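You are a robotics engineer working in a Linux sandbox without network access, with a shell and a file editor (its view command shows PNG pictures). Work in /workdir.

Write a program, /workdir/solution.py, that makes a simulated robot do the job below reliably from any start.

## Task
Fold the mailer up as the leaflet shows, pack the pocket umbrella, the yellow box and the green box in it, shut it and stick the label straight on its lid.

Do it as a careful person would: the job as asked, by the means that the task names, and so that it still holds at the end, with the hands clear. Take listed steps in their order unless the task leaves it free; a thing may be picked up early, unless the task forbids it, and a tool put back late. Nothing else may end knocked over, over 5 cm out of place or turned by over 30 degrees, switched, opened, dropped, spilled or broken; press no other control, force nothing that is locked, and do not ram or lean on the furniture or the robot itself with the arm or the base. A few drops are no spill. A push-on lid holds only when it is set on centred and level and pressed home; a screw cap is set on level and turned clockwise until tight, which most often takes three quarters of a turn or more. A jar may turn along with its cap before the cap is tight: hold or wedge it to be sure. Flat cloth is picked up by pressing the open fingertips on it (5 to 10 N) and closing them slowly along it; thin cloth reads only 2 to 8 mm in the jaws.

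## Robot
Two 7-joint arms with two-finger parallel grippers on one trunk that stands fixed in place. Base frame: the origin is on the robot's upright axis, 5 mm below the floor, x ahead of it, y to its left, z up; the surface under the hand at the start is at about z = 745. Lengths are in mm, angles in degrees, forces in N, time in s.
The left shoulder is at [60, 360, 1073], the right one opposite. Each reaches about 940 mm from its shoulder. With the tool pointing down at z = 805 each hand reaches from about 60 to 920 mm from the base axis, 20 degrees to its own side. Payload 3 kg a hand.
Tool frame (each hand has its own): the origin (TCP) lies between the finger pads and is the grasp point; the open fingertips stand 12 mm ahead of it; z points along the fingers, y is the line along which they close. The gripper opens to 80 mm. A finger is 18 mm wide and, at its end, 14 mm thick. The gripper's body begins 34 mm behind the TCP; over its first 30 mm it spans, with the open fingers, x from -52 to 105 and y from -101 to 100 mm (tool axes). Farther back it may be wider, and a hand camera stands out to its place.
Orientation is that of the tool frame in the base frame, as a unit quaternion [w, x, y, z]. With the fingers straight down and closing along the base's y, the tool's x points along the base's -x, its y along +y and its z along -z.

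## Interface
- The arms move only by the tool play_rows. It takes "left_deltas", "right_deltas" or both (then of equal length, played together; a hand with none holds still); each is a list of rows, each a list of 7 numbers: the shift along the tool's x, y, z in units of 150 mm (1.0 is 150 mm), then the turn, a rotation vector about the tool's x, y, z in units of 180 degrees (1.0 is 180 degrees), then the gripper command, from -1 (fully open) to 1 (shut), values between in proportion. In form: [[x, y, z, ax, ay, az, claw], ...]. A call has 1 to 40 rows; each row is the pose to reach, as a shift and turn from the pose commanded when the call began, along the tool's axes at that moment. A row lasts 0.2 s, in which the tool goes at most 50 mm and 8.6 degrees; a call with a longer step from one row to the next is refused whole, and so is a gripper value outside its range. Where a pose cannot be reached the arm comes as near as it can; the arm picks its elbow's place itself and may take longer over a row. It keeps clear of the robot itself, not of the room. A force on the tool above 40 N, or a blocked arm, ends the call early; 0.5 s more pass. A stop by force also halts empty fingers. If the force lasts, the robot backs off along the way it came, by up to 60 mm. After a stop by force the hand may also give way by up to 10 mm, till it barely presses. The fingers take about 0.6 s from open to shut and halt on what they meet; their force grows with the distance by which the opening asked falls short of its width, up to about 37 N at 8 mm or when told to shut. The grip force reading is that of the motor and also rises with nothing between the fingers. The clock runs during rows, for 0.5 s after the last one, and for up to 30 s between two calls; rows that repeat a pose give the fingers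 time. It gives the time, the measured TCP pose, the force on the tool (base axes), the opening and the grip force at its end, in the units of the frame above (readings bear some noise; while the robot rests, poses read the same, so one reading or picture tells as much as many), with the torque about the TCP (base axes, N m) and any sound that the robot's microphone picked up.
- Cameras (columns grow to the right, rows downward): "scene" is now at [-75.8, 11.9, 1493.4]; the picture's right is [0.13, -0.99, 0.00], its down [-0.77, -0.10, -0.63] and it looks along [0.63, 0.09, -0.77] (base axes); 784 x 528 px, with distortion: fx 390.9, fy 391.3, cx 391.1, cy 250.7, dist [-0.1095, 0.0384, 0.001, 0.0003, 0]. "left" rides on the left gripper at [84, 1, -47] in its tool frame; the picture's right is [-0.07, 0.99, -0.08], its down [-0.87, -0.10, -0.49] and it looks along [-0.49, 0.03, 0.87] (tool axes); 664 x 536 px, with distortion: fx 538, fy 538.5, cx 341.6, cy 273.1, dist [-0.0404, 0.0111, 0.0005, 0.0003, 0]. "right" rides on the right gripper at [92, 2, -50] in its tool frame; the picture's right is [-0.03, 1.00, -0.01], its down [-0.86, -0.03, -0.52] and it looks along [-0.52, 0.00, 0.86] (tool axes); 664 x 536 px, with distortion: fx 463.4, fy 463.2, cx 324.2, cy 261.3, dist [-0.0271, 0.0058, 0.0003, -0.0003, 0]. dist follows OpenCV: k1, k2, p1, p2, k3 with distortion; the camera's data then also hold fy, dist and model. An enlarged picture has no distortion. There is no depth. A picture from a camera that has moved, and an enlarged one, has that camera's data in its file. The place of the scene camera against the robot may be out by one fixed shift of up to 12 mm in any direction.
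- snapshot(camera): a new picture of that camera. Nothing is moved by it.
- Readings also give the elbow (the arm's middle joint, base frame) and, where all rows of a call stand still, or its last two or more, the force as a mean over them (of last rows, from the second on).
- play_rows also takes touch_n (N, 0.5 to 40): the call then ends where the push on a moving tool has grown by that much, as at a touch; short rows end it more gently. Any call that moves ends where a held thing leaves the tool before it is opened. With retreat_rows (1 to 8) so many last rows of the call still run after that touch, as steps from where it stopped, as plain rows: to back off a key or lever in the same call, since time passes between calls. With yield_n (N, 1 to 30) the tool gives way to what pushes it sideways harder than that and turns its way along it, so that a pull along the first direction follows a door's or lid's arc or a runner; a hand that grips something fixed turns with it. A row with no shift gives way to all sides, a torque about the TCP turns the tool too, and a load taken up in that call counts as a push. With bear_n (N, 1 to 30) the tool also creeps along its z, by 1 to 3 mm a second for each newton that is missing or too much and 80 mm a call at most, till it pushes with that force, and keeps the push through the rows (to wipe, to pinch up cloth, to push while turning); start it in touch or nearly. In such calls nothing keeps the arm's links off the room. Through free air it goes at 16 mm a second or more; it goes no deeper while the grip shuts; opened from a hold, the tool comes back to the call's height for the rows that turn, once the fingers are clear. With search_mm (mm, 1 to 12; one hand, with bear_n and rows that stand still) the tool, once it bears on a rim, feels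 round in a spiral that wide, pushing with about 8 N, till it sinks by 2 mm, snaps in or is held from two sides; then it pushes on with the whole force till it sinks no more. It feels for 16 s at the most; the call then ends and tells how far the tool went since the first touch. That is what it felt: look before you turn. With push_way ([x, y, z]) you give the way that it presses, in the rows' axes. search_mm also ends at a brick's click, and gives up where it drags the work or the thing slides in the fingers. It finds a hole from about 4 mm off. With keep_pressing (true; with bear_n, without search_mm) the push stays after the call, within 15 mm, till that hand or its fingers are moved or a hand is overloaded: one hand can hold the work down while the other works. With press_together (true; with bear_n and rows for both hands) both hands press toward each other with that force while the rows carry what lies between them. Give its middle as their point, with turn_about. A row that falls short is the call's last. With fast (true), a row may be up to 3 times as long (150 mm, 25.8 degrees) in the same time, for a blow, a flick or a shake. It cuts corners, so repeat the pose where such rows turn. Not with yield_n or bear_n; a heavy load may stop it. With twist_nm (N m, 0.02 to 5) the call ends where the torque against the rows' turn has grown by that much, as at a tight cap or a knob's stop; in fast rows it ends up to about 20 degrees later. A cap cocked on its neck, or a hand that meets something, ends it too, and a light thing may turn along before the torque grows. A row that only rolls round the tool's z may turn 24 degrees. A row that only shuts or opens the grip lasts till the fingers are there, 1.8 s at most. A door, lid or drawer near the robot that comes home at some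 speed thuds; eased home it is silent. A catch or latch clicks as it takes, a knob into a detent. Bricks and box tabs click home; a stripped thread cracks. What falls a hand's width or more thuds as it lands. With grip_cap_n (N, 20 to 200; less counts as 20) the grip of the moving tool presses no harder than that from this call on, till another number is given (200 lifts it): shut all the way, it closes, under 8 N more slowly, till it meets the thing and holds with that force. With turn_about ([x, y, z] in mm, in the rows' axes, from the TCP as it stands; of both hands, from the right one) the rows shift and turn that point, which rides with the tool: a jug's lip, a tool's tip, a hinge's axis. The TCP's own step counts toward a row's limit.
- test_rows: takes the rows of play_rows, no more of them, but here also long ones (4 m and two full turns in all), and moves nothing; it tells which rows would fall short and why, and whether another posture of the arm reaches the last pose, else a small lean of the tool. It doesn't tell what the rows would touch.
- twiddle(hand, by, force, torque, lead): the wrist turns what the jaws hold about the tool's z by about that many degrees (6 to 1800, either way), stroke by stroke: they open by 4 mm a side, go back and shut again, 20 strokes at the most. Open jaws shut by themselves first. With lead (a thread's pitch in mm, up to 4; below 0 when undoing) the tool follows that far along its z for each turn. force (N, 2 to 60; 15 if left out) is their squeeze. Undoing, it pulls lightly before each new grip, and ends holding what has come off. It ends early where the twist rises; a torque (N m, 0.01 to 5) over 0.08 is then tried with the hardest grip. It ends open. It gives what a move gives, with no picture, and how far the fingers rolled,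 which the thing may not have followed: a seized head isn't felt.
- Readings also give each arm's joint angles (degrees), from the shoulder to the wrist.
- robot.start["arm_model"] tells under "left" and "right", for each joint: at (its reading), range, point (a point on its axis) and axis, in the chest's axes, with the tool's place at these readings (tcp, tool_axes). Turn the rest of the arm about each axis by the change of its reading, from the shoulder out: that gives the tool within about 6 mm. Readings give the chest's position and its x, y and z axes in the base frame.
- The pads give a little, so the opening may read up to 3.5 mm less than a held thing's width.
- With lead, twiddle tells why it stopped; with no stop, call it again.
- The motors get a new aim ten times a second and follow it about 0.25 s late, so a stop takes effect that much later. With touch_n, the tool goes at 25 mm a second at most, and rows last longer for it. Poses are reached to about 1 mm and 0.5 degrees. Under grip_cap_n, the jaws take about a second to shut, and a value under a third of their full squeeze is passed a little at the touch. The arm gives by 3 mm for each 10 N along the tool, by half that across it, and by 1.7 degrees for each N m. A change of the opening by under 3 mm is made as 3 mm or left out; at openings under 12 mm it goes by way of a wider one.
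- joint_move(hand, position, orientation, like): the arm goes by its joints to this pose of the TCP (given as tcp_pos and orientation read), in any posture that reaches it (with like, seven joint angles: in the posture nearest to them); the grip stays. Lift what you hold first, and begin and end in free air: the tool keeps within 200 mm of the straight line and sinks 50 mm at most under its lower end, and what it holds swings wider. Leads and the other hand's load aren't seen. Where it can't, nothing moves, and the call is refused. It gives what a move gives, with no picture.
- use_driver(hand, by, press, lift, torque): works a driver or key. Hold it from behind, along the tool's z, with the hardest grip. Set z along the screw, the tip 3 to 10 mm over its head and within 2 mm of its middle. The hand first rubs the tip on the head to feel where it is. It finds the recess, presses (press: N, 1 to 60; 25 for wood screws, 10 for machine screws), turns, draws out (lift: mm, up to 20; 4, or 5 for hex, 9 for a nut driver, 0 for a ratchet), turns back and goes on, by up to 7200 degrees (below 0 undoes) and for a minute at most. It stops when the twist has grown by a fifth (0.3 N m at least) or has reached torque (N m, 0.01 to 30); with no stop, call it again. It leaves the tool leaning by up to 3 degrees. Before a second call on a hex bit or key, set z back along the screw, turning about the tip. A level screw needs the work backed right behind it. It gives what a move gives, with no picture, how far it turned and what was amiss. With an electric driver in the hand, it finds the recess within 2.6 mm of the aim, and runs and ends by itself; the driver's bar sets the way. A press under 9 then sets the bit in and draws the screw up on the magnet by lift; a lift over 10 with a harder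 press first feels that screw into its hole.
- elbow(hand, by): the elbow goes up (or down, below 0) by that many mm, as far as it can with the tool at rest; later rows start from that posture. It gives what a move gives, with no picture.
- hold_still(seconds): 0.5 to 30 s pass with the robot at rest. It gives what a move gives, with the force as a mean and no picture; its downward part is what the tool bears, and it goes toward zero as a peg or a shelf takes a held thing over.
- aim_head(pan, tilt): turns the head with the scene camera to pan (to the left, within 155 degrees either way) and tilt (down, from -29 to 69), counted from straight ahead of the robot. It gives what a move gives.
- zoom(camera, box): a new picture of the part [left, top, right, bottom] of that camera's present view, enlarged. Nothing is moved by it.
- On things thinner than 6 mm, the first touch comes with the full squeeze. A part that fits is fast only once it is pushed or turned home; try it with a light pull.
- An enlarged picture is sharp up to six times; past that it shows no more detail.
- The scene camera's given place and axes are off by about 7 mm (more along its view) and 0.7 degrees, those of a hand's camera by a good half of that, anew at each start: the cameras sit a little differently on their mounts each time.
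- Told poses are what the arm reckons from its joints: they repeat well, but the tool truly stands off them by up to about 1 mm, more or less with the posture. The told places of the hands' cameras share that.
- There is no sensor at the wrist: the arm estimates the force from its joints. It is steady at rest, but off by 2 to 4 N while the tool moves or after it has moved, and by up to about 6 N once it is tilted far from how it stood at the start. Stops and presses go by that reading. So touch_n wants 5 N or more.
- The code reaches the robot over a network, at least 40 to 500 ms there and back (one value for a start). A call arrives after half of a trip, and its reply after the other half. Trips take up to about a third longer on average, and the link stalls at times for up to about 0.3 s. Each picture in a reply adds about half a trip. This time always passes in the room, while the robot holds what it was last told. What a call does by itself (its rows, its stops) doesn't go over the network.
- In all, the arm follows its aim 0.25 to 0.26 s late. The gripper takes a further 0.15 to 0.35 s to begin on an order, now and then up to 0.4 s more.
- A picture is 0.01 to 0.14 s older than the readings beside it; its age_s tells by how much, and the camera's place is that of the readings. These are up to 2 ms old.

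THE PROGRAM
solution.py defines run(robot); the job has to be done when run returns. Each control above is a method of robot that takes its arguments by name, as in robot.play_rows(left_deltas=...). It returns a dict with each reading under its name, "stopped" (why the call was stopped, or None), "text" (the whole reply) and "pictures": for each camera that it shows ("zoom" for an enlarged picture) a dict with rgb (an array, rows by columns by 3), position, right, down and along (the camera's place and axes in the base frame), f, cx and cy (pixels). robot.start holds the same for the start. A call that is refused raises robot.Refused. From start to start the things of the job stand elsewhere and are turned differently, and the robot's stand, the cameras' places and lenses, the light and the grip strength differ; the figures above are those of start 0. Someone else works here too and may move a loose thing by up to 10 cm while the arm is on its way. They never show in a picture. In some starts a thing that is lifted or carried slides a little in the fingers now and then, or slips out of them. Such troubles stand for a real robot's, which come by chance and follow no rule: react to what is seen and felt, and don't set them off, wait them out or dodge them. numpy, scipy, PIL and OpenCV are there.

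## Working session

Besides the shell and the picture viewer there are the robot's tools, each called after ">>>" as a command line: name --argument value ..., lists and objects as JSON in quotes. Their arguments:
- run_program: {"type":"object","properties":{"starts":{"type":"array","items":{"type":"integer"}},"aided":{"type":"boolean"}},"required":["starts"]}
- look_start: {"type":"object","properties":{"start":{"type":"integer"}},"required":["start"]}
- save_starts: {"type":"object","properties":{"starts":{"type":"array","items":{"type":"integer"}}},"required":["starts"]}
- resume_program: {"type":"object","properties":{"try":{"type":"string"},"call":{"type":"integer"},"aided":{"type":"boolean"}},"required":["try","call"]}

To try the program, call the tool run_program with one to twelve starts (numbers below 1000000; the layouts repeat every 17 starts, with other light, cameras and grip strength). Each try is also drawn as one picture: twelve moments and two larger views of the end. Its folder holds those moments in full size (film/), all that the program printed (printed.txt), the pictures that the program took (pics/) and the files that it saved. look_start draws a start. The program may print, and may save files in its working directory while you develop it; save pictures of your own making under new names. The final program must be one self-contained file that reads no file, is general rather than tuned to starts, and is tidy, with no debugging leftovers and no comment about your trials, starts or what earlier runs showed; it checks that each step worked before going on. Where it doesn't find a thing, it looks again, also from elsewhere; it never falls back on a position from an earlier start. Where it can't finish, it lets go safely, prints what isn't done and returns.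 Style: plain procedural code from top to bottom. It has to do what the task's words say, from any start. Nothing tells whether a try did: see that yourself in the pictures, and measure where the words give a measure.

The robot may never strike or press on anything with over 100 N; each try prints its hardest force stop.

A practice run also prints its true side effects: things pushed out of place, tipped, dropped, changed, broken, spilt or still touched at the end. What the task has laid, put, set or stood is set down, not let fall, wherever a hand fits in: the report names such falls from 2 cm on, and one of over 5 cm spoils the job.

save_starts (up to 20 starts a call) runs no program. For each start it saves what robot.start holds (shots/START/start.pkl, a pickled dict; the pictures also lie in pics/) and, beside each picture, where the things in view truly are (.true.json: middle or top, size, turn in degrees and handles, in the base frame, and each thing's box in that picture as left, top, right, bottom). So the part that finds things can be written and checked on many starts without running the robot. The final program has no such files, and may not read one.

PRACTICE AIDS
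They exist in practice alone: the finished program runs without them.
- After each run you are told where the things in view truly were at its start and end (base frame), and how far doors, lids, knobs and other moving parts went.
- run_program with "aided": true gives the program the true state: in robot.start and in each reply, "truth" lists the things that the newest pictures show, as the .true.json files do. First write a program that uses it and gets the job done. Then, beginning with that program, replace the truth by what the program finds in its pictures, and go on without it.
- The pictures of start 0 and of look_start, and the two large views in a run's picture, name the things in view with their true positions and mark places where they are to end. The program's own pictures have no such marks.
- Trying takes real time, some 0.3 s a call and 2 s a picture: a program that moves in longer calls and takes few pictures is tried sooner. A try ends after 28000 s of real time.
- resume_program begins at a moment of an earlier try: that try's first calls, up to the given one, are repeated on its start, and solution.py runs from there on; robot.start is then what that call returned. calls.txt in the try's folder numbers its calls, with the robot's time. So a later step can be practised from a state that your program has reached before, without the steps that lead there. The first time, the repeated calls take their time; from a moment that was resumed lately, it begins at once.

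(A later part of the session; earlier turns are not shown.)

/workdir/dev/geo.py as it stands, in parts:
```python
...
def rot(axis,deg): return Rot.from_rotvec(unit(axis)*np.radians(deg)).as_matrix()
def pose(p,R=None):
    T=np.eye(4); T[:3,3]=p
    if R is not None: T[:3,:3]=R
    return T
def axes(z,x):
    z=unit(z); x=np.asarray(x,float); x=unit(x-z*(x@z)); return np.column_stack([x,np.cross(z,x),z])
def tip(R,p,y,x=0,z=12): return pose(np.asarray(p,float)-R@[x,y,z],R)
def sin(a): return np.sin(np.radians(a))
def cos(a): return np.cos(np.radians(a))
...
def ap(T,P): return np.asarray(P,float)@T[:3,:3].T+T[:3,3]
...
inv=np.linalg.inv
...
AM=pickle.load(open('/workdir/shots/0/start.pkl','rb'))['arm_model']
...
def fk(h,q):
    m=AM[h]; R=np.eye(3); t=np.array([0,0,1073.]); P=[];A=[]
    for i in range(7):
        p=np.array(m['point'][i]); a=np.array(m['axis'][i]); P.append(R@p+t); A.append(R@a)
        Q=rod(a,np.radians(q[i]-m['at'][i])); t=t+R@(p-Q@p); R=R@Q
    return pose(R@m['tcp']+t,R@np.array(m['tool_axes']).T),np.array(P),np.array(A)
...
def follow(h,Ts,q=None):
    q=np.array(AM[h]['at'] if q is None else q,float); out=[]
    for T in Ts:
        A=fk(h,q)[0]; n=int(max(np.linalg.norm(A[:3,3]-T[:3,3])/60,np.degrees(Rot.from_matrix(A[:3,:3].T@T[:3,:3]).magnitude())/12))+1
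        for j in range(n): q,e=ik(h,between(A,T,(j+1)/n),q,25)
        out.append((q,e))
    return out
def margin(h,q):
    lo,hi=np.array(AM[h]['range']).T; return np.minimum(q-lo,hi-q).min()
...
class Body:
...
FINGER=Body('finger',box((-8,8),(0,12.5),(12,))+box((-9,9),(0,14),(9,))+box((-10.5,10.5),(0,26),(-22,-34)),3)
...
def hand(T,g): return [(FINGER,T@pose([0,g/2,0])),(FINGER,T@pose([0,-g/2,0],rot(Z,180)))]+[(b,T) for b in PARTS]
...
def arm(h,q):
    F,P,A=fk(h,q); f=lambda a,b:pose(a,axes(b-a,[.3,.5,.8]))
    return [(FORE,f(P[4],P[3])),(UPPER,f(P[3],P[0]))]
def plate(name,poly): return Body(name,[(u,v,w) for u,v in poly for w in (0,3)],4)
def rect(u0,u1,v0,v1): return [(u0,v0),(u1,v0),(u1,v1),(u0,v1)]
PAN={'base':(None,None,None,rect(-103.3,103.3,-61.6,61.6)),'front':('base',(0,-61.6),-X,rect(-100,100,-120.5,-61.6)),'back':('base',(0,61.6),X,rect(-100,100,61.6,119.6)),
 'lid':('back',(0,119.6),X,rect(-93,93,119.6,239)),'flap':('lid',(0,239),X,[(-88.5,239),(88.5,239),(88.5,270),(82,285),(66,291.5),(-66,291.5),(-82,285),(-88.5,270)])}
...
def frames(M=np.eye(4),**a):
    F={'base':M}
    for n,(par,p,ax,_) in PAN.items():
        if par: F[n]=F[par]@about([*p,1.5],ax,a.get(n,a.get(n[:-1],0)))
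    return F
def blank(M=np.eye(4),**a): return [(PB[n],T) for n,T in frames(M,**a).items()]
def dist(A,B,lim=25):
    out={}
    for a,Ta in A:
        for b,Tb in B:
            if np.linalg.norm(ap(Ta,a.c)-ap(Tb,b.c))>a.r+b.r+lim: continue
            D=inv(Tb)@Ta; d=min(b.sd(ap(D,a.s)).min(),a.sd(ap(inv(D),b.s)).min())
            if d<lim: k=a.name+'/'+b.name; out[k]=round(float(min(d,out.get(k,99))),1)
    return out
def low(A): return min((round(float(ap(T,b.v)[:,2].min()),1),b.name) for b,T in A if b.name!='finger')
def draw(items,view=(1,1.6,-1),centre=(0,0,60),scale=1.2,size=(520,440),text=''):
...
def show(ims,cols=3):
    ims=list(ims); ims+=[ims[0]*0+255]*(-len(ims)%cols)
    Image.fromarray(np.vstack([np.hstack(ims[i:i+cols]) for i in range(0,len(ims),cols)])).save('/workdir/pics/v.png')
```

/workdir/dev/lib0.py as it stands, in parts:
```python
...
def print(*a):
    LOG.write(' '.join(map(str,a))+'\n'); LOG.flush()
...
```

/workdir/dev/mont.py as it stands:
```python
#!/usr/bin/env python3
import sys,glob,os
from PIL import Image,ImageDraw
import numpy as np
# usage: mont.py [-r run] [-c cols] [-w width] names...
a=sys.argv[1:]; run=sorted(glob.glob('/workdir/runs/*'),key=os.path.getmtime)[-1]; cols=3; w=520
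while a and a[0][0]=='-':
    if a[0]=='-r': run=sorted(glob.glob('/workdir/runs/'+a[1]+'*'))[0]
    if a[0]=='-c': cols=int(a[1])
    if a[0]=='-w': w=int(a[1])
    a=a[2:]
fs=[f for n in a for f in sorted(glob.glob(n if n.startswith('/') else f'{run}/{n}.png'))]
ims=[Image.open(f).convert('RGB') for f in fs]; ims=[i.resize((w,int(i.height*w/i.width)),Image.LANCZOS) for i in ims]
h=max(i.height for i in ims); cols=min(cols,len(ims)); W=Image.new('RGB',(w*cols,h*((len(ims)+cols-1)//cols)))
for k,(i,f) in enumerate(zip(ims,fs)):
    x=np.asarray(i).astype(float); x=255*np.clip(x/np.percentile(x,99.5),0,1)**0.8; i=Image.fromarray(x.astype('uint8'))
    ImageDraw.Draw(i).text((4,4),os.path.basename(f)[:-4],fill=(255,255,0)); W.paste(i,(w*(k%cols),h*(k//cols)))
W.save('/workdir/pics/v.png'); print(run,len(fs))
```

```bash
cd /workdir; dev/lg; dev/mont.py -c 3 -w 400 '[0-9]*'
```

```text
/workdir/runs/032_start14
 #2 run l e[1.  0.2] F[ 0 -1 -2] g41.0 r e[1.  0.3] F[-1 -1 -2] g79.8  
 #3 run r e[5.2 0.3] F[-4 -3 13] g79.8  
 #5 run l e[0.6 0.2] F[ 1  0 -2] g41.0  
 #6 run l e[0.5 0.1] F[-1 -2 -3] g41.2  
#8 pic 01a b=41 f=5 lid=2 [([427.0, -67.0, 792.0], -90.0, 43)]
 #9 run l e[0.9 0.1] F[-1 -1 -2] g10.4  
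 #10 jaws l e[1.  0.2] F[-1 -1 -1] g2.6  
 #12 run l e[40.4 13.6] F[ 0 -2 -2] g2.5[ 39   6   6 140 -36  24 -12] out of reach 
#13 pic 02b b=70 [([452.0, -67.0, 807.0], -90.0, 71)]
 #15 run l e[92.4 31.7] F[-1 -2 -2] g2.5[ 39   6   6 140 -35  24 -12] out of reach 
 #16 run r e[1.2 0.4] F[ 0  0 -1] g79.8  
#17 pic 03c b=60 f=6 [([459.0, -68.0, 810.0], -90.0, 65)]
 #18 run l e[1.  0.2] F[ 1 -1 -4] g2.5  
 #19 run l e[2.9 0.3] F[1 0 5] g2.6  
#20 pic 04d b=89 f=10 [([499.0, -11.0, 810.0], -55.0, 89)]
 #21 run l e[3.2 0.5] F[4 2 5] g2.6  
#22 pic 05e b=137 lid=4 [([519.0, 4.0, 792.0], -55.0, 141)]
 #23 run l e[3.1 0.5] F[3 1 6] g2.6  
 #24 run l e[2.8 0.4] F[4 2 5] g2.5  
 #25 run l e[2.5 0.4] F[4 0 3] g2.5  
#26 pic 06f b=137 H1L=-2 lid=5 [([518.0, 3.0, 792.0], -55.0, 142)]
 #27 run l e[1.1 0.3] F[ 1  0 -3] g2.4  
#28 pic 07g b=65 [([445.0, -49.0, 793.0], -55.0, 44)]
 #29 run l e[0.9 0.3] F[ 0 -1 -2] g2.4  
#30 pic 08h b=65 f=44 [([430.0, -59.0, 749.0], -55.0, 0)]
 #31 run l e[1.9 0.5] F[3 0 2] g2.5  
#32 pic 09i b=66 f=88 [([431.0, -59.0, 749.0], -55.0, 0)]
/workdir/runs/032_start14 9
```

View /workdir/pics/v.png

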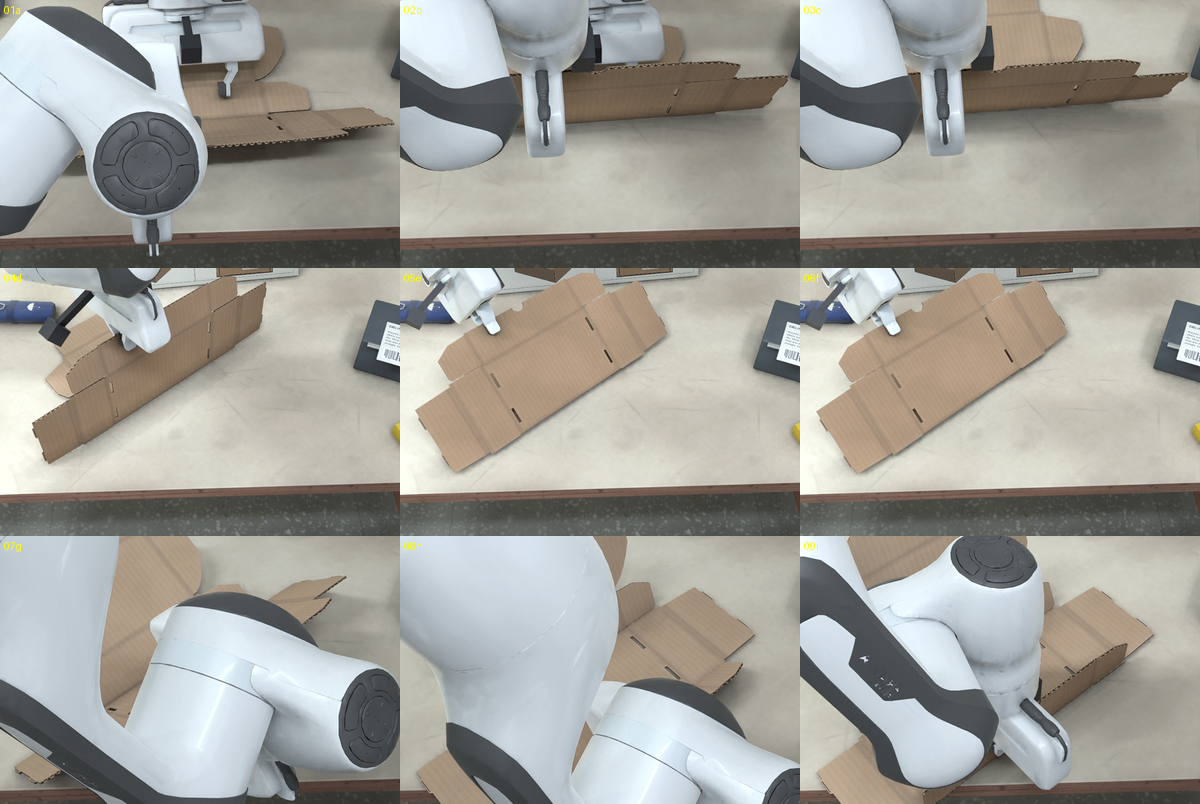

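```bash
cd /workdir/dev; cat > t2.py <<'E'
from geo import *
import pickle
c,r,T=pickle.load(open('/workdir/runs/032_start14/02b.pkl','rb'))
print(r['text'][:900])
A={h:hand(fk(h,r[h+'_joint angles'])[0],r[h+'_grip_width'])+arm(h,r[h+'_joint angles']) for h in('left','right')}
print(dist(A['left'],A['right'],70))
E
python3 t2.py; grep -v "^ *$" /workdir/runs/032_start14/calls.txt | sed -n 15,22p
```

```text
time_s: 31.2
left_tcp_pos: [417.2, -8.6, 909.3]
left_orientation: [0.113, 0.7, 0.696, 0.116]
left_wrist_force: [0.0, -2.2, -2.5]
left_mean force: [0.04, -2.25, -2.36]
left_wrist_torque: [0.16, 0.0, -0.16]
left_grip_width: 2.5
left_finger_force: 39.8
left_joint angles: [39.5, 6.4, 6.5, 140.9, -36.5, 24.1, -12.0]
left_elbow: [143.7, 279.2, 1377.9]
right_tcp_pos: [512.1, -67.3, 764.6]
right_orientation: [-0.339, 0.002, 0.941, 0.001]
right_wrist_force: [0.4, -0.9, 12.7]
right_mean force: [0.22, -0.78, 12.55]
right_wrist_torque: [-0.08, -0.21, -0.06]
right_grip_width: 79.8
right_finger_force: 0.1
right_joint angles: [15.6, 47.0, 13.1, 96.9, 8.3, 72.7, 23.0]
right_elbow: [330.0, -264.9, 1230.0]
chest position: [-0.2, -0.0, 1072.9]
chest axes: [[1.0, 0.0, 0.0002], [0.0, 1.0, 0.0], [-0.0002, 0.0, 1.0]]
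head pan, tilt: [-4.6, 51.3]
{'finger/cam': 43.4, 'finger/stalk': 61.8, 'body/cam': 57.8, 'body/fore': 43.1, 'box/cam': 62.5, 'box/fore': 36.3, 'wrist/fore': 51.7}
15 26.7 s play_rows
16 28.2 s play_rows
17 30.0 s play_rows
18 31.2 s hold_still
19 31.5 s zoom
20 32.8 s play_rows
21 34.1 s hold_still
22 38.0 s play_rows
```

```bash
cd /workdir/dev; cat lay.py; python3 lay.py
```

```text
exec(open('lib0.py').read())
import cv2,json,glob,builtins
outs=[]
for n in range(17):
    s=pickle.load(open(f'../shots/{n}/start.pkl','rb')); T={}
    for f in glob.glob(f'../shots/{n}/pics/*.true.json'):
        for t in json.load(open(f))['things']: T[t['name']]=t
    c=s['pictures']['scene']; k=.27; zt=T['mailer']['foot_top_z'][0]
    Yg,Xg=np.meshgrid(np.arange(740,-740,-1/k),np.arange(1100,130,-1/k))
    p=project(c,np.stack([Xg,Yg,Xg*0+zt],-1)).astype('f4')
    im=cv2.remap(c['rgb'],p[...,0],p[...,1],cv2.INTER_LINEAR); im=(255*np.clip(im/np.percentile(im,97),0,1)**.8).astype('u1')
    px=lambda P:(int((740-P[1])*k),int((1100-P[0])*k))
    for name,col in (('pocket umbrella',(0,0,255)),('yellow box',(255,255,0)),('green box',(0,255,0)),('label feeder',(255,0,0)),('mailer',(255,0,255))):
        if name not in T: continue
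        t=T[name]; R=rot(Z,t['yaw']); pts=[px(t['centre']+R@[a*t['size'][0]/2,b*t['size'][1]/2,0]) for a,b in ((1,1),(1,-1),(-1,-1),(-1,1))]
        cv2.polylines(im,[np.array(pts)],True,col,1)
    for x in range(200,1001,200):
        for y in range(-600,601,200): cv2.circle(im,px((x,y)),2 if (x,y)==(400,0) else 1,(0,255,255),-1)
    cv2.putText(im,str(n),(4,20),0,.6,(255,255,0),2); outs.append(im)
outs+=[outs[0]*0]*3
Image.fromarray(np.vstack([np.hstack(outs[i:i+4]) for i in range(0,20,4)])).save('../pics/v.png')
```

View /workdir/pics/v.png

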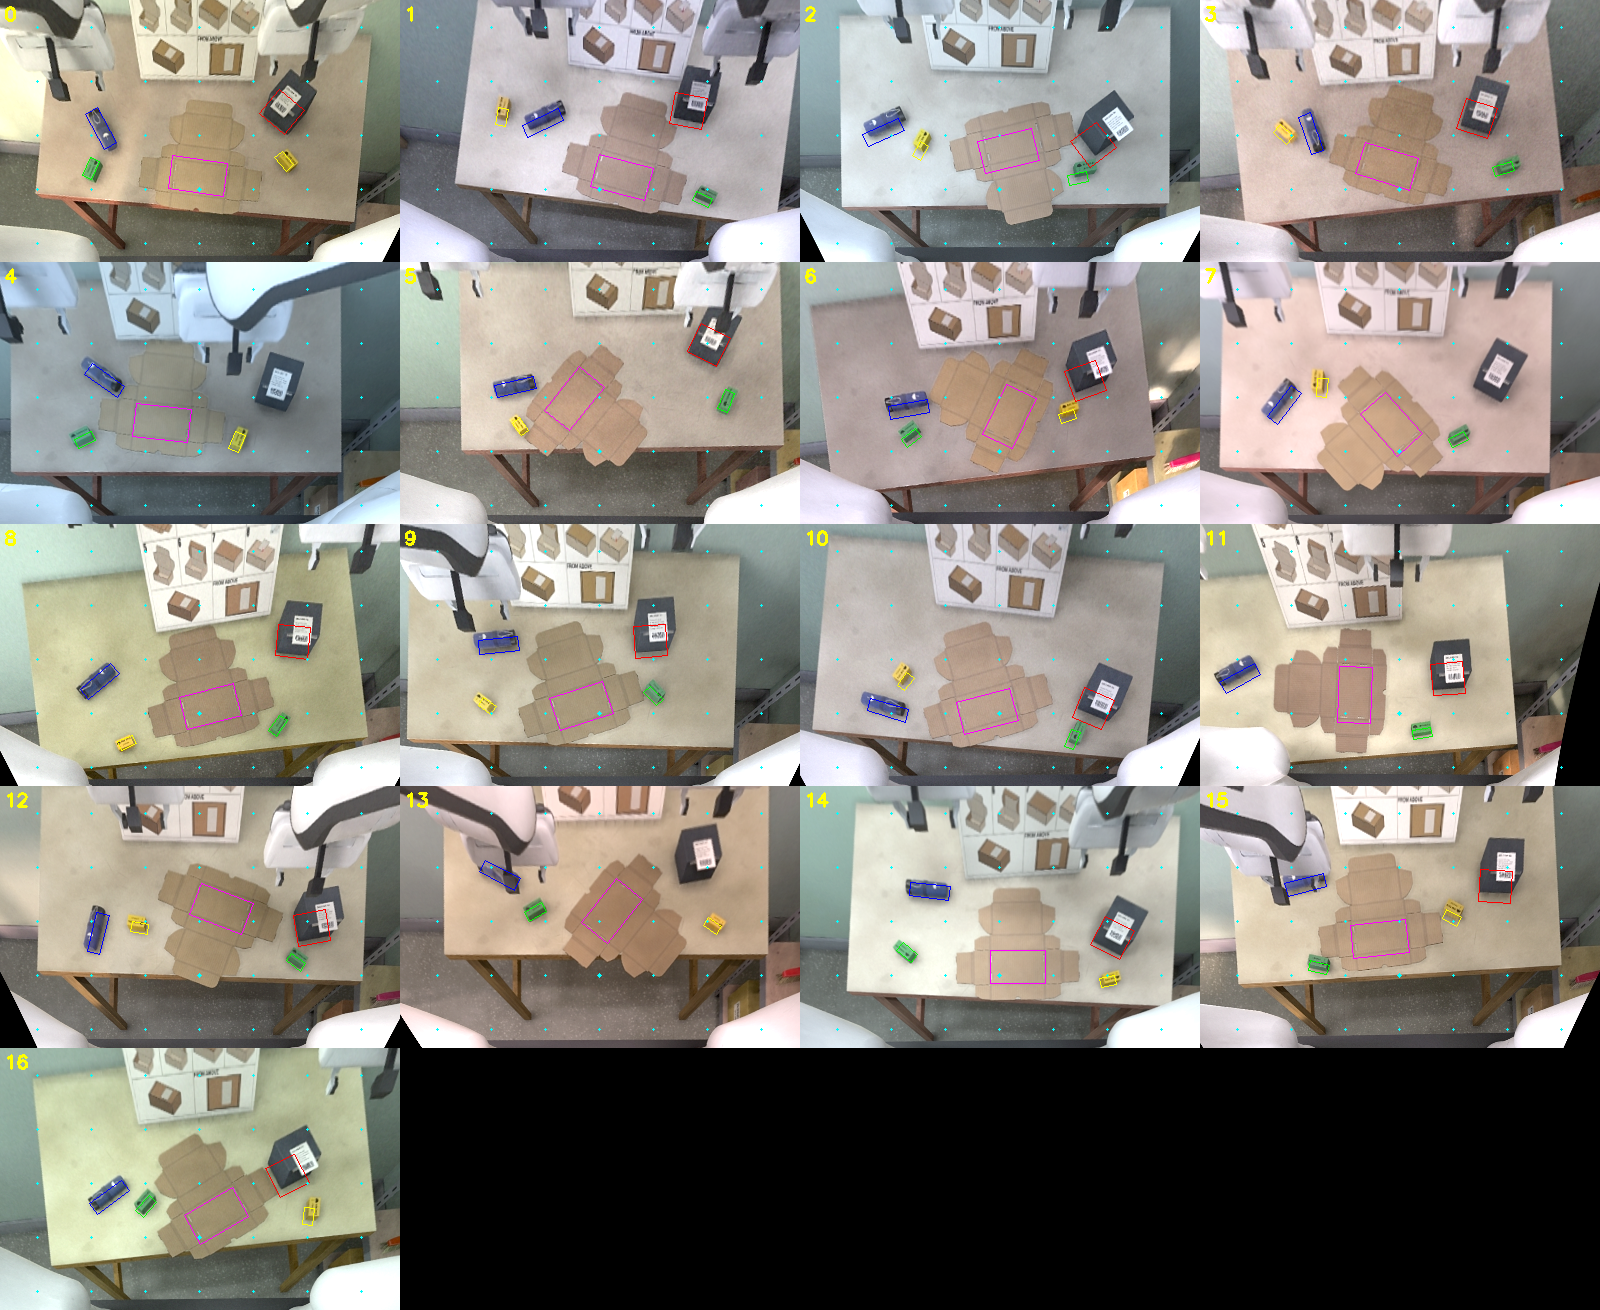

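```bash
cd /workdir/dev; cat > t3.py <<'E'
from geo import *
def leaning(cam,lu,lv): # camera heading, lean of the wrist toward +u, +v
    l=np.hypot(lu,lv); return (rot([-lv,lu,0],l) if l else np.eye(3))@axes(-Z,[cos(cam),sin(cam),0])
HL=hand(frames(front=90)['front']@pose([-75,-107.6,1.5],axes(Y,-X)),3)
def rep(tag,T,g,lim=12,**a):
    B=blank(**a); H=hand(T,g); print(tag,dist(H[:1],B,lim),'|',dist(H[1:],B,lim),dist(H,HL,20),'tipw',round(ap(H[0][1],FINGER.v)[:,2].min())); return B+H+HL
ims=[]
for a0 in (66,):
  for e in (-12,0,20,40,60,80,100,120,140,158):
    I=lambda *v:np.interp(e,[0,90,158],v)
    a=a0+7*cos(e)*(e>0); g=I(50,40,20); R=leaning(I(180,245,270),I(15,8,0),I(0,-10,-5))
    F=frames(back=a,beR=e)['beR']; p=ap(F,[100+I(48,44,44),61.6+I(20,22,24),1.5-I(20,13,9)])
    T=tip(R,p,g/2+7)
    it=rep(f'be {e}',T,g,back=a,front=90,beR=max(e,0))
    if e in(0,80,158): ims.append(draw(it,(-.6,1,-1),(50,20,80),1.2))
for e in (-12,0,30,60,90,120,140,160):
    R=leaning(0,0,0); F=frames(front=90,feR=e)['feR']; p=ap(F,[100+42,-61.6-28,1.5-np.interp(e,[0,30,60,90,160],[17,19,18,12,10])]); g=60
    T=tip(R,p,-g/2-7); B=blank(back=66,front=90,beR=82,feR=max(e,0)); H=hand(T,g); print('fe',e,dist(H[1:2],B,12),'|',dist(H[:1]+H[2:],B,12),dist(H,HL,20))
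    if e in(0,90,160): ims.append(draw(B+H+HL,(-.6,1,-1),(50,20,80),1.2))
show(ims)
E
python3 t3.py
```

```text
be -12 {'finger/beR': 4.7} | {'finger/outR': 2.4, 'finger/topR': 8.4, 'body/beR': 4.7, 'body/wingR': -3.7, 'cam/lid': 8.6, 'cam/wingR': 11.4, 'wrist/wingR': -3.6} {} tipw 6
be 0 {'finger/beR': -1.2} | {'finger/outR': 6.2, 'finger/topR': 6.6, 'finger/inR': 10.5, 'body/beR': 9.1, 'body/wingR': 1.5, 'wrist/wingR': 2.9} {} tipw 10
be 20 {'finger/beR': -0.5} | {'finger/outR': 10.3, 'finger/topR': 9.5, 'finger/inR': 8.4, 'body/wingR': -5.7, 'wrist/wingR': -4.8} {} tipw 18
be 40 {'finger/beR': -0.1} | {'finger/inR': 10.3, 'body/wingR': -18.7, 'wrist/wingR': 11.4} {} tipw 24
be 60 {'finger/beR': -1.3} | {'body/lid': 9.4, 'body/wingR': -1.4, 'box/wingR': 8.1} {} tipw 31
be 80 {'finger/beR': -1.6} | {'box/wingR': 7.7, 'cam/front': 10.0, 'cam/feR': 10.9} {} tipw 36
be 100 {'finger/beR': 0.8} | {'cam/front': 10.4, 'cam/feR': 11.7} {} tipw 39
be 120 {'finger/beR': 2.2} | {} {} tipw 40
be 140 {'finger/beR': 0.2} | {} {'body/box': 14.8} tipw 38
be 158 {'finger/beR': -0.6} | {'finger/beR': 9.1, 'box/lid': 9.0, 'box/wingR': 8.9, 'cam/front': 10.4, 'cam/feR': 11.3} {'body/box': 11.0, 'body/wrist': 19.1} tipw 34
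fe -12 {'finger/feR': 5.7} | {} {}
fe 0 {'finger/feR': -0.9} | {} {}
fe 30 {'finger/feR': 0.6} | {} {}
fe 60 {'finger/feR': 1.5} | {} {}
fe 90 {'finger/feR': 0.4} | {'body/beR': 10.5} {}
fe 120 {'finger/feR': -1.5} | {'body/beR': 10.6} {}
fe 140 {'finger/feR': -1.7} | {} {}
fe 160 {'finger/feR': -1.4} | {} {}
```

View /workdir/pics/v.png

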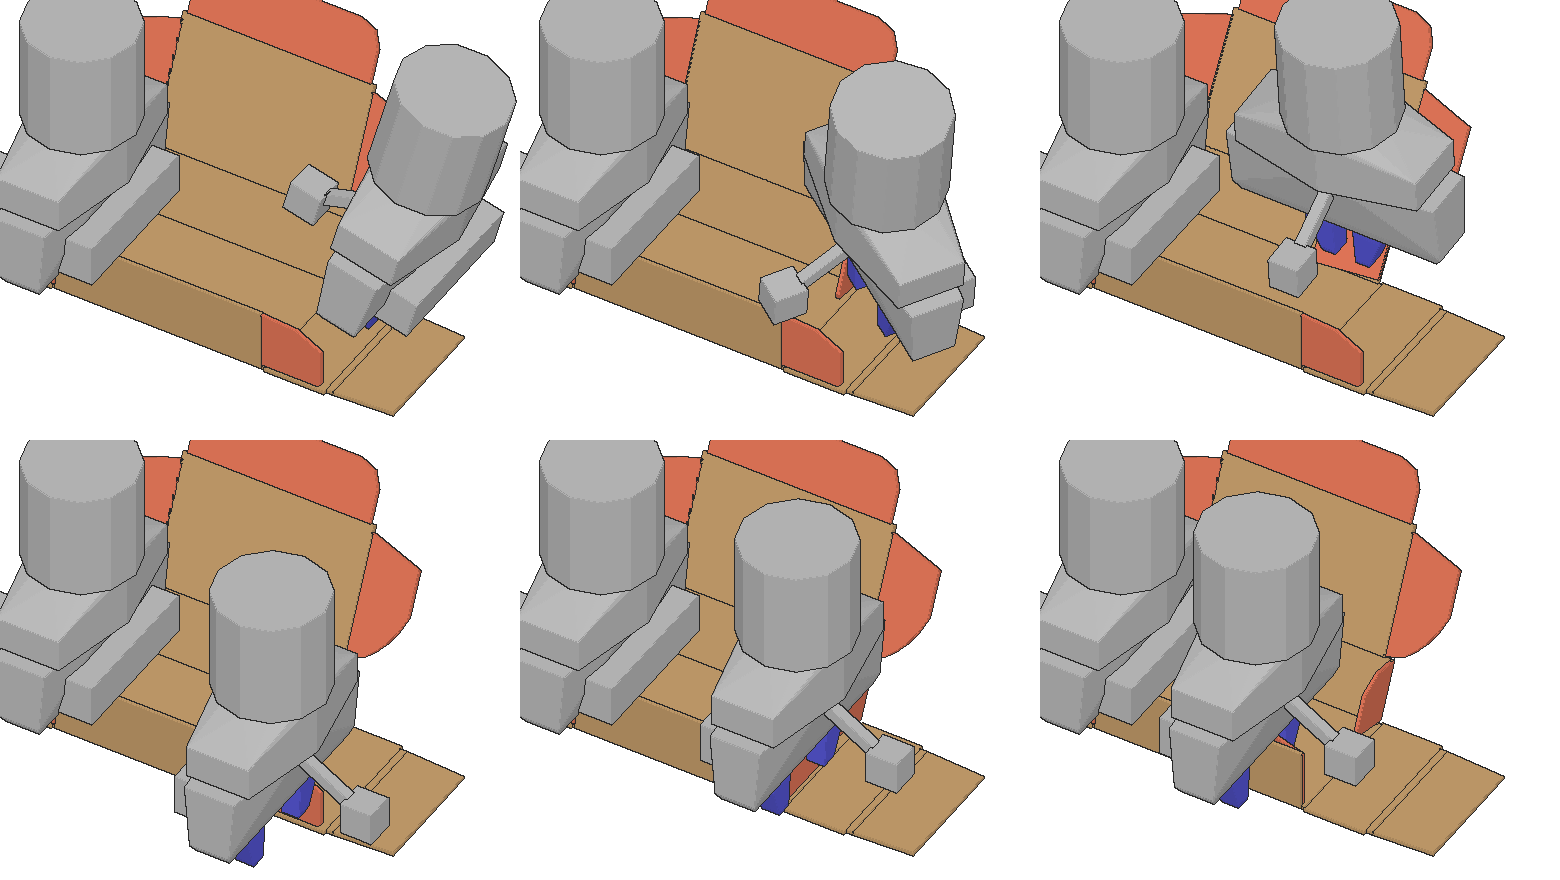

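```bash
cd /workdir/dev; cat >> geo.py <<'E'
def leaning(cam,lu=0,lv=0):
    l=np.hypot(lu,lv); return (rot([-lv,lu,0],l) if l else np.eye(3))@axes(-Z,[cos(cam),sin(cam),0])
np.set_printoptions(precision=0,suppress=True,linewidth=200)
E
python3 - <<'E'
from geo import *
print(AM['right']['range'],AM['right']['axis'][6],AM['right']['axis'][0])
for h,s in(('left',1),('right',-1)):
  for y in (0,150,350):
    o=[]
    for d in(-1,1):
      hs=180+d*np.arange(0,270,5); r=follow(h,[pose([450,s*y,790],leaning(c)) for c in hs]); o.append([c for c,(q,e) in zip(hs,r) if margin(h,q)>3][-1])
    print(h,y,o,r[0][0])
E
```

```text
[[-164.0, 164.0], [-99.0, 99.0], [-164.0, 164.0], [6.0, 174.0], [-164.0, 164.0], [-33.0, 179.0], [-209.0, 119.0]] [-0.0003, -0.0001, -1.0] [0.0, 0.0, 1.0]
left 0 [np.int64(-85), np.int64(250)] [ 25.  28.  16. 130. -18.  24.  56.]
left 150 [np.int64(-85), np.int64(270)] [ 14.  19.  11. 147. -14.  15.  38.]
left 350 [np.int64(-65), np.int64(445)] [ -0.  14.   1. 156.  -2.  10.   3.]
right 0 [np.int64(105), np.int64(445)] [ 31.  27.  11. 130. -12.  24.  51.]
right 150 [np.int64(85), np.int64(445)] [ 20.  18.   7. 147.  -8.  15.  34.]
right 350 [np.int64(-85), np.int64(420)] [  3.  14.  -1. 156.   2.  10.   0.]
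```

```bash
cd /workdir/dev; python3 - <<'E'
import re
s=open('geo.py').read()
s=s.replace("def plate(name,poly): return Body(name,[(u,v,w) for u,v in poly for w in (0,3)],4)","""def plate(name,poly):
    b=Body(name,[(u,v,w) for u,v in poly for w in (0,3)],40); P=np.array(poly,float)
    b.s=np.array([[*(a+(c-a)*t),w] for a,c in zip(P,np.roll(P,-1,0)) for t in np.linspace(0,1,int(np.linalg.norm(c-a)/5)+2)[:-1] for w in (0,3)]); return b""")
open('geo.py','w').write(s)
E
cat > t4.py <<'E'
from geo import *
import time,itertools,sys
HL=hand(frames(front=90)['front']@pose([-75,-107.6,1.5],axes(Y,-X)),3)
ES=[-10,10,30,50,70,90,110,135,158]
def place(e,a,R,g,s,r,ea):
    F=frames(back=a,beR=e)['beR']; T=tip(R,ap(F,[100+ea,61.6+r,1.5]),s*(g/2+7))
    P=ap(inv(F)@hand(T,g)[0 if s>0 else 1][1],FINGER.s); m=(P[:,0]<158)&(P[:,1]>66)&(P[:,1]<np.interp(P[:,0],[100,134,158.5],[119,117,103]))
    return pose(F[:3,2]*-P[m,2].max())@T
def score(e,cam,lu,lv,g,s,show=False):
    a=66+7*cos(e)*(e>0); T=place(e,a,leaning(cam,lu,lv),g,s,np.interp(e,[0,90],[27,20]),44); H=hand(T,g); B=blank(back=a,front=90,beR=max(e,0))
    post=H.pop(0 if s>0 else 1); d=dist(H,B,20)
    if g<12: d.pop('finger/beR',0)
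    d.update({'H'+k:v-5 for k,v in dist(H[1:3],HL[2:4],25).items()}); d['table']=low(H)[0]
    return (T,d) if show else min([20,*d.values()])
if __name__=='__main__':
  s=int(sys.argv[1]); G=list(itertools.product(range(215,440,20),(0,15,30,45,60),(15,0,-15,-30),(0,40,80)))
  C=np.array([[score(e,*p,s) for p in G] for e in ES]); G=np.array(G); np.savez(f'be{s}.npz',C=C,G=G)
  D=(((G[:,None]-G[None])/[20,15,15,40])**2).sum(-1); cost=(20-C)**2/20; V=cost[0]; bp=[]
  for c in cost[1:]: M=V[None]+D*.7; bp.append(M.argmin(1)); V=M.min(1)+c
  i=V.argmin(); path=[i]
  for b in bp[::-1]: i=b[i]; path.append(i)
  print(s,V.min()); [print(e,G[i],C[k,i]) for k,(e,i) in enumerate(zip(ES,path[::-1]))]
E
time (OMP_NUM_THREADS=1 python3 t4.py 1 & OMP_NUM_THREADS=1 python3 t4.py -1; wait)
```

```text
1 54.284499999999994
-10 [215  30  15   0] 10.3
10 [215  30  15   0] 9.3
30 [215  45  15   0] 11.1
50 [295  30 -15   0] 14.2
70 [295  15 -15  40] 16.4
90 [295   0 -15  80] 17.3
110 [275   0   0  80] 15.1
135 [255   0   0  80] 13.8
158 [255   0   0  80] 3.4
-1 37.01199999999999
-10 [215  45 -15  80] 4.7
10 [215  45   0  40] 14.1
30 [215  45  15  40] 10.6
50 [235  45 -30  80] 10.9
70 [235  45 -30  80] 20.0
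90 [255  45 -15  80] 20.0
110 [255  45 -15  80] 20.0
135 [255  45 -15  80] 15.9
158 [235  45 -30  80] 14.4
real	0m42.117s
user	1m20.643s
sys	0m0.140s
```

```bash
cd /workdir/dev; cat > t5.py <<'E'
from t4 import *
s=int(sys.argv[1]); rng=np.random.default_rng(0)
K=[0,70,158]; ES=[-12,0,15,30,50,70,100,130,158]
def ev(x,verbose=False):
    x=x.reshape(3,5); c=0
    for e in ES:
        cam,lu,lv,g,r=[np.interp(e,K,x[:,i]) for i in range(5)]; a=66+7*cos(e)*(e>0)
        T=place(e,a,leaning(cam,lu,lv),g,s,r,44); H=hand(T,g); post=H.pop(0 if s>0 else 1); m=20
        for da in(-5,5):
            B=blank(back=a+da,front=90,beR=max(e,0)); d=dist(H,B,20)
            if g<12: d.pop('finger/beR',0)
            d.update({'H'+k:v-5 for k,v in dist(H[1:4],HL[2:4],25).items()}); d['table']=low(H)[0]; d['tip']=ap(post[1],FINGER.v)[:,2].min()+4; m=min(m,*d.values())
            if verbose and da>0: print(e,{k:round(v) for k,v in d.items() if v<18})
        c+=(20-m)**2/20
    return c+.15*((np.diff(x,axis=0)/[20,15,15,40,15])**2).sum()
x=np.array([[215,45,0,40,27],[245,45,-20,70,20],[245,45,-20,80,20]] if s<0 else [[215,30,10,10,27],[260,25,-15,30,20],[255,0,-5,60,20]],float).ravel()
lo=np.tile([215,-10,-40,0,14],3); hi=np.tile([420,58,25,80,34],3); sg=np.tile([12,8,8,15,4],3); best=ev(x)
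for it in range(900):
    y=np.clip(x+sg*rng.normal(size=15)*(rng.random(15)<.25)*(1 if it<500 else .5),lo,hi); c=ev(y)
    if c<best: x,best=y,c
print(s,best,x.reshape(3,5)); ev(x,True)
E
time (OMP_NUM_THREADS=1 python3 t5.py 1 >o1 & OMP_NUM_THREADS=1 python3 t5.py -1 >o2; wait); cat o1 o2
```

```text
1 97.15183809128936 [[215.  45.  23.   1.  34.]
 [215.  52.  -9.  24.  31.]
 [274. -10. -11.  80.  34.]]
-12 {'finger/outR': 16, 'box/inR': 15, 'cam/wingR': 7, 'stalk/wingR': 12, 'table': 10}
0 {'finger/outR': 15, 'finger/topR': 16, 'finger/inR': 16, 'box/inR': 15, 'cam/wingR': 14, 'table': 14}
15 {'finger/outR': 15, 'finger/topR': 16, 'finger/inR': 17, 'box/inR': 17, 'table': 14}
30 {'finger/outR': 14, 'finger/topR': 15, 'finger/inR': 17, 'body/wingR': 13, 'box/inR': 14, 'table': 11}
50 {'finger/beR': 3, 'finger/outR': 15, 'finger/topR': 14, 'finger/inR': 15, 'body/wingR': -2, 'body/inR': 7, 'box/inR': 7, 'table': 5}
70 {'finger/beR': 6, 'finger/outR': 12, 'finger/topR': 13, 'finger/inR': 16, 'body/feR': 18, 'body/wingR': -2, 'body/topR': 16, 'body/inR': -1, 'box/wingR': 16, 'box/inR': -1, 'table': -2}
100 {'finger/outR': 13, 'finger/topR': 14, 'finger/inR': 17, 'box/wingR': 7, 'cam/feR': 16}
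130 {'box/lid': 16, 'box/wingR': 15, 'cam/front': 10, 'cam/feR': 11, 'stalk/front': 17}
158 {'box/lid': 9, 'box/wingR': 10, 'cam/front': 13, 'cam/feR': 15, 'Hbody/box': 10}
-1 96.83505907323985 [[215.  47.  -2.  29.  34.]
 [249.  58. -24.  66.  34.]
 [235.  39. -28.  48.  21.]]
-12 {'body/beR': 14, 'body/inR': 4, 'cam/lid': 15, 'cam/wingR': 3, 'stalk/wingR': 6, 'table': 2, 'tip': 14}
0 {'body/inR': 10, 'stalk/wingR': 18, 'table': 9}
15 {'finger/wingR': 15, 'body/wingR': 12, 'body/inR': 9, 'box/inR': 16, 'table': 14}
30 {'finger/beR': 17, 'finger/wingR': -5, 'body/wingR': -7, 'body/inR': 8, 'box/inR': 18, 'table': 13}
50 {'finger/lid': 11, 'finger/wingR': 3, 'body/wingR': 7, 'body/inR': 10, 'box/wingR': 4, 'table': 13}
70 {'body/topR': 16, 'body/inR': 14, 'box/wingR': 16, 'table': 17}
100 {}
130 {'body/feR': 17, 'cam/front': 18}
158 {'finger/back': 13, 'finger/lid': 11, 'body/base': 12, 'body/feR': 15, 'body/outR': 11, 'body/topR': 15, 'box/lid': 12, 'box/wingR': 12, 'cam/front': 14, 'wrist/feR': 16, 'Hcam/box': 11, 'table': 14}
real	1m27.653s
user	2m52.292s
sys	0m0.157s
```

```bash
cd /workdir/dev; sed -e 's/^s=int(sys.argv\[1\])/s=-1; A0=int(sys.argv[1])/' -e 's/a=66+7/a=A0+7/' -e 's/\[\[215,45,0,40,27\],\[245,45,-20,70,20\],\[245,45,-20,80,20\]\]/[[265,42,-22,80,36],[260,42,-22,80,24],[255,35,-22,80,20]]/' -e 's/25,80,34\]/25,80,42]/' t5.py > t6.py
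time (OMP_NUM_THREADS=1 python3 t6.py 54 >o1 & OMP_NUM_THREADS=1 python3 t6.py 66 >o2; wait); cat o1 o2
```

```text
-1 23.222724851720837 [[298.  53. -13.  80.  42.]
 [237.  58. -18.  77.  40.]
 [245.  47. -33.  72.  35.]]
-12 {'body/beR': 10, 'body/wingR': 15, 'box/wingR': 3, 'cam/outR': 9, 'cam/topR': 5, 'cam/inR': 3, 'stalk/topR': 15, 'stalk/inR': 15, 'table': 4, 'tip': 12}
0 {'body/beR': 16, 'box/wingR': 13, 'cam/outR': 15, 'cam/topR': 13, 'cam/inR': 10, 'table': 11}
15 {'box/wingR': 15, 'cam/feR': 18}
30 {}
50 {}
70 {}
100 {}
130 {}
158 {'body/base': 17, 'body/outR': 16, 'box/wingR': 17, 'Hcam/box': 17}
-1 36.52618844868293 [[307.  58.  -9.  80.  42.]
 [247.  58. -23.  70.  42.]
 [247.  29. -22.  62.  28.]]
-12 {'body/wingR': 15, 'box/wingR': 3, 'cam/topR': 15, 'cam/inR': 5, 'table': 8}
0 {'box/wingR': 11, 'cam/inR': 10, 'table': 13}
15 {'box/wingR': 10, 'cam/feR': 12}
30 {'body/inR': 15, 'box/wingR': 13, 'cam/feR': 10}
50 {'box/wingR': 14, 'cam/feR': 15}
70 {'box/wingR': 16}
100 {}
130 {}
158 {'finger/back': 17, 'finger/lid': 13, 'box/lid': 13, 'box/wingR': 12, 'cam/front': 12, 'Hcam/box': 13}
real	1m33.973s
user	3m5.052s
sys	0m0.148s
```

```bash
cd /workdir/dev; sed -e 's/^s=int(sys.argv\[1\])/s=1; C0=int(sys.argv[1])/' -e 's/\[\[215,30,10,10,27\],\[260,25,-15,30,20\],\[255,0,-5,60,20\]\]/[[C0,40,0,40,27],[C0,45,-10,35,22],[225,20,-20,20,20]]/' -e 's/25,80,34\]/25,80,30]/' -e 's/tile(\[215/tile([C0/' -e 's/K=\[0,70,158\]/K=[0,90,158]/' t5.py > t6.py
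time (OMP_NUM_THREADS=1 python3 t6.py 180 >o1 & OMP_NUM_THREADS=1 python3 t6.py 200 >o2; wait); cat o1 o2
python3 - <<'E'
from geo import *
for yaw in(-90,-70,-55):
  for y in(0,120):
    M=pose([450,y,740],rot(Z,yaw))
    for cam in(180,200):
      Ts=[M@pose([150,50,100],leaning(250,20)),M@pose([150,50,30],leaning(cam,40)),M@pose([105,0,40],leaning(cam,45,-10)),M@pose([70,20,40],leaning(225,20,-20))]
      print(yaw,y,cam,[(q[6].round(),round(margin('right',q))) for q,e in follow('right',Ts)][1:],follow('right',Ts)[2][0])
E
```

```text
1 50.45363858468273 [[180.  45.   8.  70.  29.]
 [180.  44. -11.  39.  30.]
 [231. -10.  -7.  80.  29.]]
-12 {'body/beR': 17, 'box/inR': 17, 'cam/wingR': 17, 'table': 16, 'tip': 16}
0 {}
15 {}
30 {}
50 {}
70 {'finger/feR': 15, 'body/feR': 11, 'body/wingR': 10, 'box/feR': 18}
100 {'finger/front': 14, 'finger/feR': 10, 'body/feR': 0, 'body/wingR': 0, 'box/feR': 6}
130 {'finger/front': 17, 'finger/feR': 8, 'body/front': 16, 'body/lid': 11, 'body/feR': 7, 'body/wingR': 15, 'box/wingR': 15}
158 {'body/lid': 6, 'box/lid': 4, 'box/wingR': 14, 'cam/front': 4, 'stalk/front': 14}
1 68.15438532238365 [[200.  42.  21.  80.  30.]
 [213.  51.   2.  76.  28.]
 [231. -10.  -7.  80.  30.]]
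-12 {'finger/topR': 16, 'finger/inR': 16, 'table': 17, 'tip': 18}
0 {}
15 {}
30 {'finger/topR': 17, 'finger/inR': 16}
50 {'finger/feR': 13, 'finger/outR': 12, 'finger/topR': 11, 'finger/inR': 11, 'body/wingR': 7, 'box/inR': 16, 'table': 14}
70 {'finger/feR': 4, 'finger/outR': 4, 'finger/topR': 4, 'finger/inR': 5, 'body/wingR': 3, 'body/inR': 18, 'box/inR': 6, 'table': 7}
100 {'finger/feR': 1, 'finger/outR': 2, 'finger/topR': 7, 'finger/inR': 9, 'body/feR': 9, 'body/wingR': 5, 'body/inR': 15, 'box/wingR': 18, 'box/inR': 9, 'table': 14}
130 {'finger/feR': 12, 'body/lid': 14, 'body/feR': 16, 'box/lid': 14, 'box/wingR': 8}
158 {'body/lid': 5, 'box/lid': 4, 'box/wingR': 14, 'cam/front': 4, 'stalk/front': 14, 'Hcam/box': 17}
-90 0 180 [(np.float64(31.0), 40), (np.float64(2.0), 34), (np.float64(-57.0), 21)] [  4.  25.  23. 140. 113.  30.   2.]
-90 0 200 [(np.float64(11.0), 40), (np.float64(-18.0), 34), (np.float64(-63.0), 17)] [  1.  26.  25. 140. 113.  29. -18.]
-90 120 180 [(np.float64(38.0), 48), (np.float64(-5.0), 37), (np.float64(-38.0), 27)] [  6.  36.  35. 126. 127.  16.  -5.]
-90 120 200 [(np.float64(19.0), 48), (np.float64(-29.0), 36), (np.float64(-52.0), 18)] [  2.  38.  39. 125. 128.  14. -29.]
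-70 0 180 [(np.float64(39.0), 54), (np.float64(17.0), 41), (np.float64(-47.0), 34)] [  2.  30.  20. 133.  78.  36.  17.]
-70 0 200 [(np.float64(20.0), 54), (np.float64(-3.0), 41), (np.float64(-48.0), 33)] [ -1.  30.  24. 133.  77.  34.  -3.]
-70 120 180 [(np.float64(49.0), 58), (np.float64(24.0), 51), (np.float64(0.0), 25)] [  5.  39.  32. 123.  79.  24.  24.]
-70 120 200 [(np.float64(31.0), 57), (np.float64(5.0), 51), (np.float64(-1.0), 25)] [  0.  41.  37. 123.  75.  21.   5.]
-55 0 180 [(np.float64(40.0), 57), (np.float64(23.0), 51), (np.float64(-27.0), 39)] [  6.  34.  15. 123.  59.  45.  23.]
-55 0 200 [(np.float64(21.0), 57), (np.float64(4.0), 50), (np.float64(-27.0), 39)] [  2.  34.  19. 124.  57.  44.   4.]
-55 120 180 [(np.float64(51.0), 51), (np.float64(33.0), 58), (np.float64(3.0), 36)] [ 11.  41.  24. 114.  58.  37.  33.]
-55 120 200 [(np.float64(33.0), 50), (np.float64(15.0), 57), (np.float64(2.0), 36)] [  7.  42.  28. 115.  54.  35.  15.]
real	1m36.294s
user	3m1.976s
sys	0m0.158s
```

```bash
cd /workdir/dev; sed -i -e 's/a=66+7/a=55+7/' t6.py; sed -e 's/^s=int(sys.argv\[1\])/s=-1/' -e 's/a=66+7/a=55+7/' -e 's/\[\[215,45,0,40,27\],\[245,45,-20,70,20\],\[245,45,-20,80,20\]\]/[[275,42,-12,80,28],[260,42,-18,80,24],[255,35,-22,80,20]]/' -e 's/25,80,34\]/25,80,28]/' t5.py > t7.py
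time (OMP_NUM_THREADS=1 python3 t6.py 180 >o1 & OMP_NUM_THREADS=1 python3 t7.py 200 >o2; wait); cat o1 o2
```

```text
1 30.464308918043127 [[180.  44.   7.  64.  30.]
 [187.  34.  -8.  63.  30.]
 [269.  -2.  -5.  12.  28.]]
-12 {'finger/outR': 10, 'finger/topR': 11, 'finger/inR': 14, 'body/beR': 12, 'box/inR': 11, 'table': 8, 'tip': 8}
0 {'finger/outR': 16, 'finger/topR': 16, 'finger/inR': 16, 'body/beR': 17, 'box/inR': 14, 'table': 15, 'tip': 14}
15 {}
30 {}
50 {'finger/feR': 18, 'body/wingR': 12}
70 {'finger/feR': 9, 'body/wingR': 9}
100 {'finger/feR': 12, 'body/feR': 11}
130 {'box/lid': 16, 'box/wingR': 16}
158 {'finger/back': 14, 'finger/lid': 18, 'box/lid': 14, 'box/wingR': 14, 'cam/front': 14, 'Hbody/body': 14, 'Hbody/box': 13}
-1 40.049183569551474 [[311.  50.   0.  80.  28.]
 [272.  58.  -6.  80.  27.]
 [246.  34. -20.  56.  21.]]
-12 {'body/beR': 8, 'box/wingR': -1, 'cam/inR': -1, 'table': 0, 'tip': 3}
0 {'body/beR': 15, 'box/wingR': 7, 'cam/inR': 8, 'table': 8, 'tip': 12}
15 {'box/wingR': 10, 'table': 15}
30 {'body/inR': 15, 'box/wingR': 15, 'table': 18}
50 {'box/wingR': 18, 'cam/feR': 18}
70 {}
100 {}
130 {}
158 {'finger/back': 17, 'box/wingR': 15, 'cam/front': 16, 'Hcam/box': 15}
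real	1m38.100s
user	3m11.795s
sys	0m0.176s
```

```bash
cd /workdir/dev; cat > t8.py <<'E'
from t4 import *
K=[0,90,158]; x=np.array([[180,42,5,64,30],[190,34,-8,50,28],[265,0,-5,12,26]])
for e in [-12,0,30,60,90,115,140,158,170]:
    cam,lu,lv,g,r=[np.interp(e,K,x[:,i]) for i in range(5)]; a=55+7*cos(e)*(e>0)
    T=place(e,a,leaning(cam,lu,lv),g,1,r,44); print(e,tuple(int(round(v)) for v in(*T[:3,3],cam,lu,lv,g)),ap(T,[0,g/2+7,12]))
for e in (-12,0,30,60,90,120,140,160):
    F=frames(front=90,feR=e)['feR']; p=ap(F,[100+42,-61.6-28,1.5-np.interp(e,[0,30,60,90,160],[17,19,18,12,10])]); print(e,tip(leaning(0),p,-37)[:3,3])
E
python3 t8.py
```

```text
-12 (148, 64, 22, 180, 42, 5, 64) [139. 102.  10.]
0 (153, 56, 28, 180, 42, 5, 64) [144.  94.  16.]
30 (154, 30, 41, 183, 39, 1, 59) [145.  67.  32.]
60 (141, 14, 48, 187, 37, -4, 55) [132.  49.  43.]
90 (119, 9, 52, 190, 34, -8, 50) [109.  42.  50.]
115 (107, 23, 53, 218, 22, -7, 36) [89. 44. 50.]
140 (89, 44, 52, 245, 9, -6, 22) [71. 53. 44.]
158 (75, 58, 49, 265, 0, -5, 12) [62. 60. 37.]
170 (71, 65, 43, 265, 0, -5, 12) [58. 67. 31.]
-12 [ 138. -124.   41.]
0 [ 142. -116.   41.]
30 [146. -94.  41.]
60 [137. -71.  42.]
90 [112. -57.  42.]
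120 [ 89. -57.  42.]
140 [ 75. -64.  41.]
160 [ 64. -75.  41.]
```

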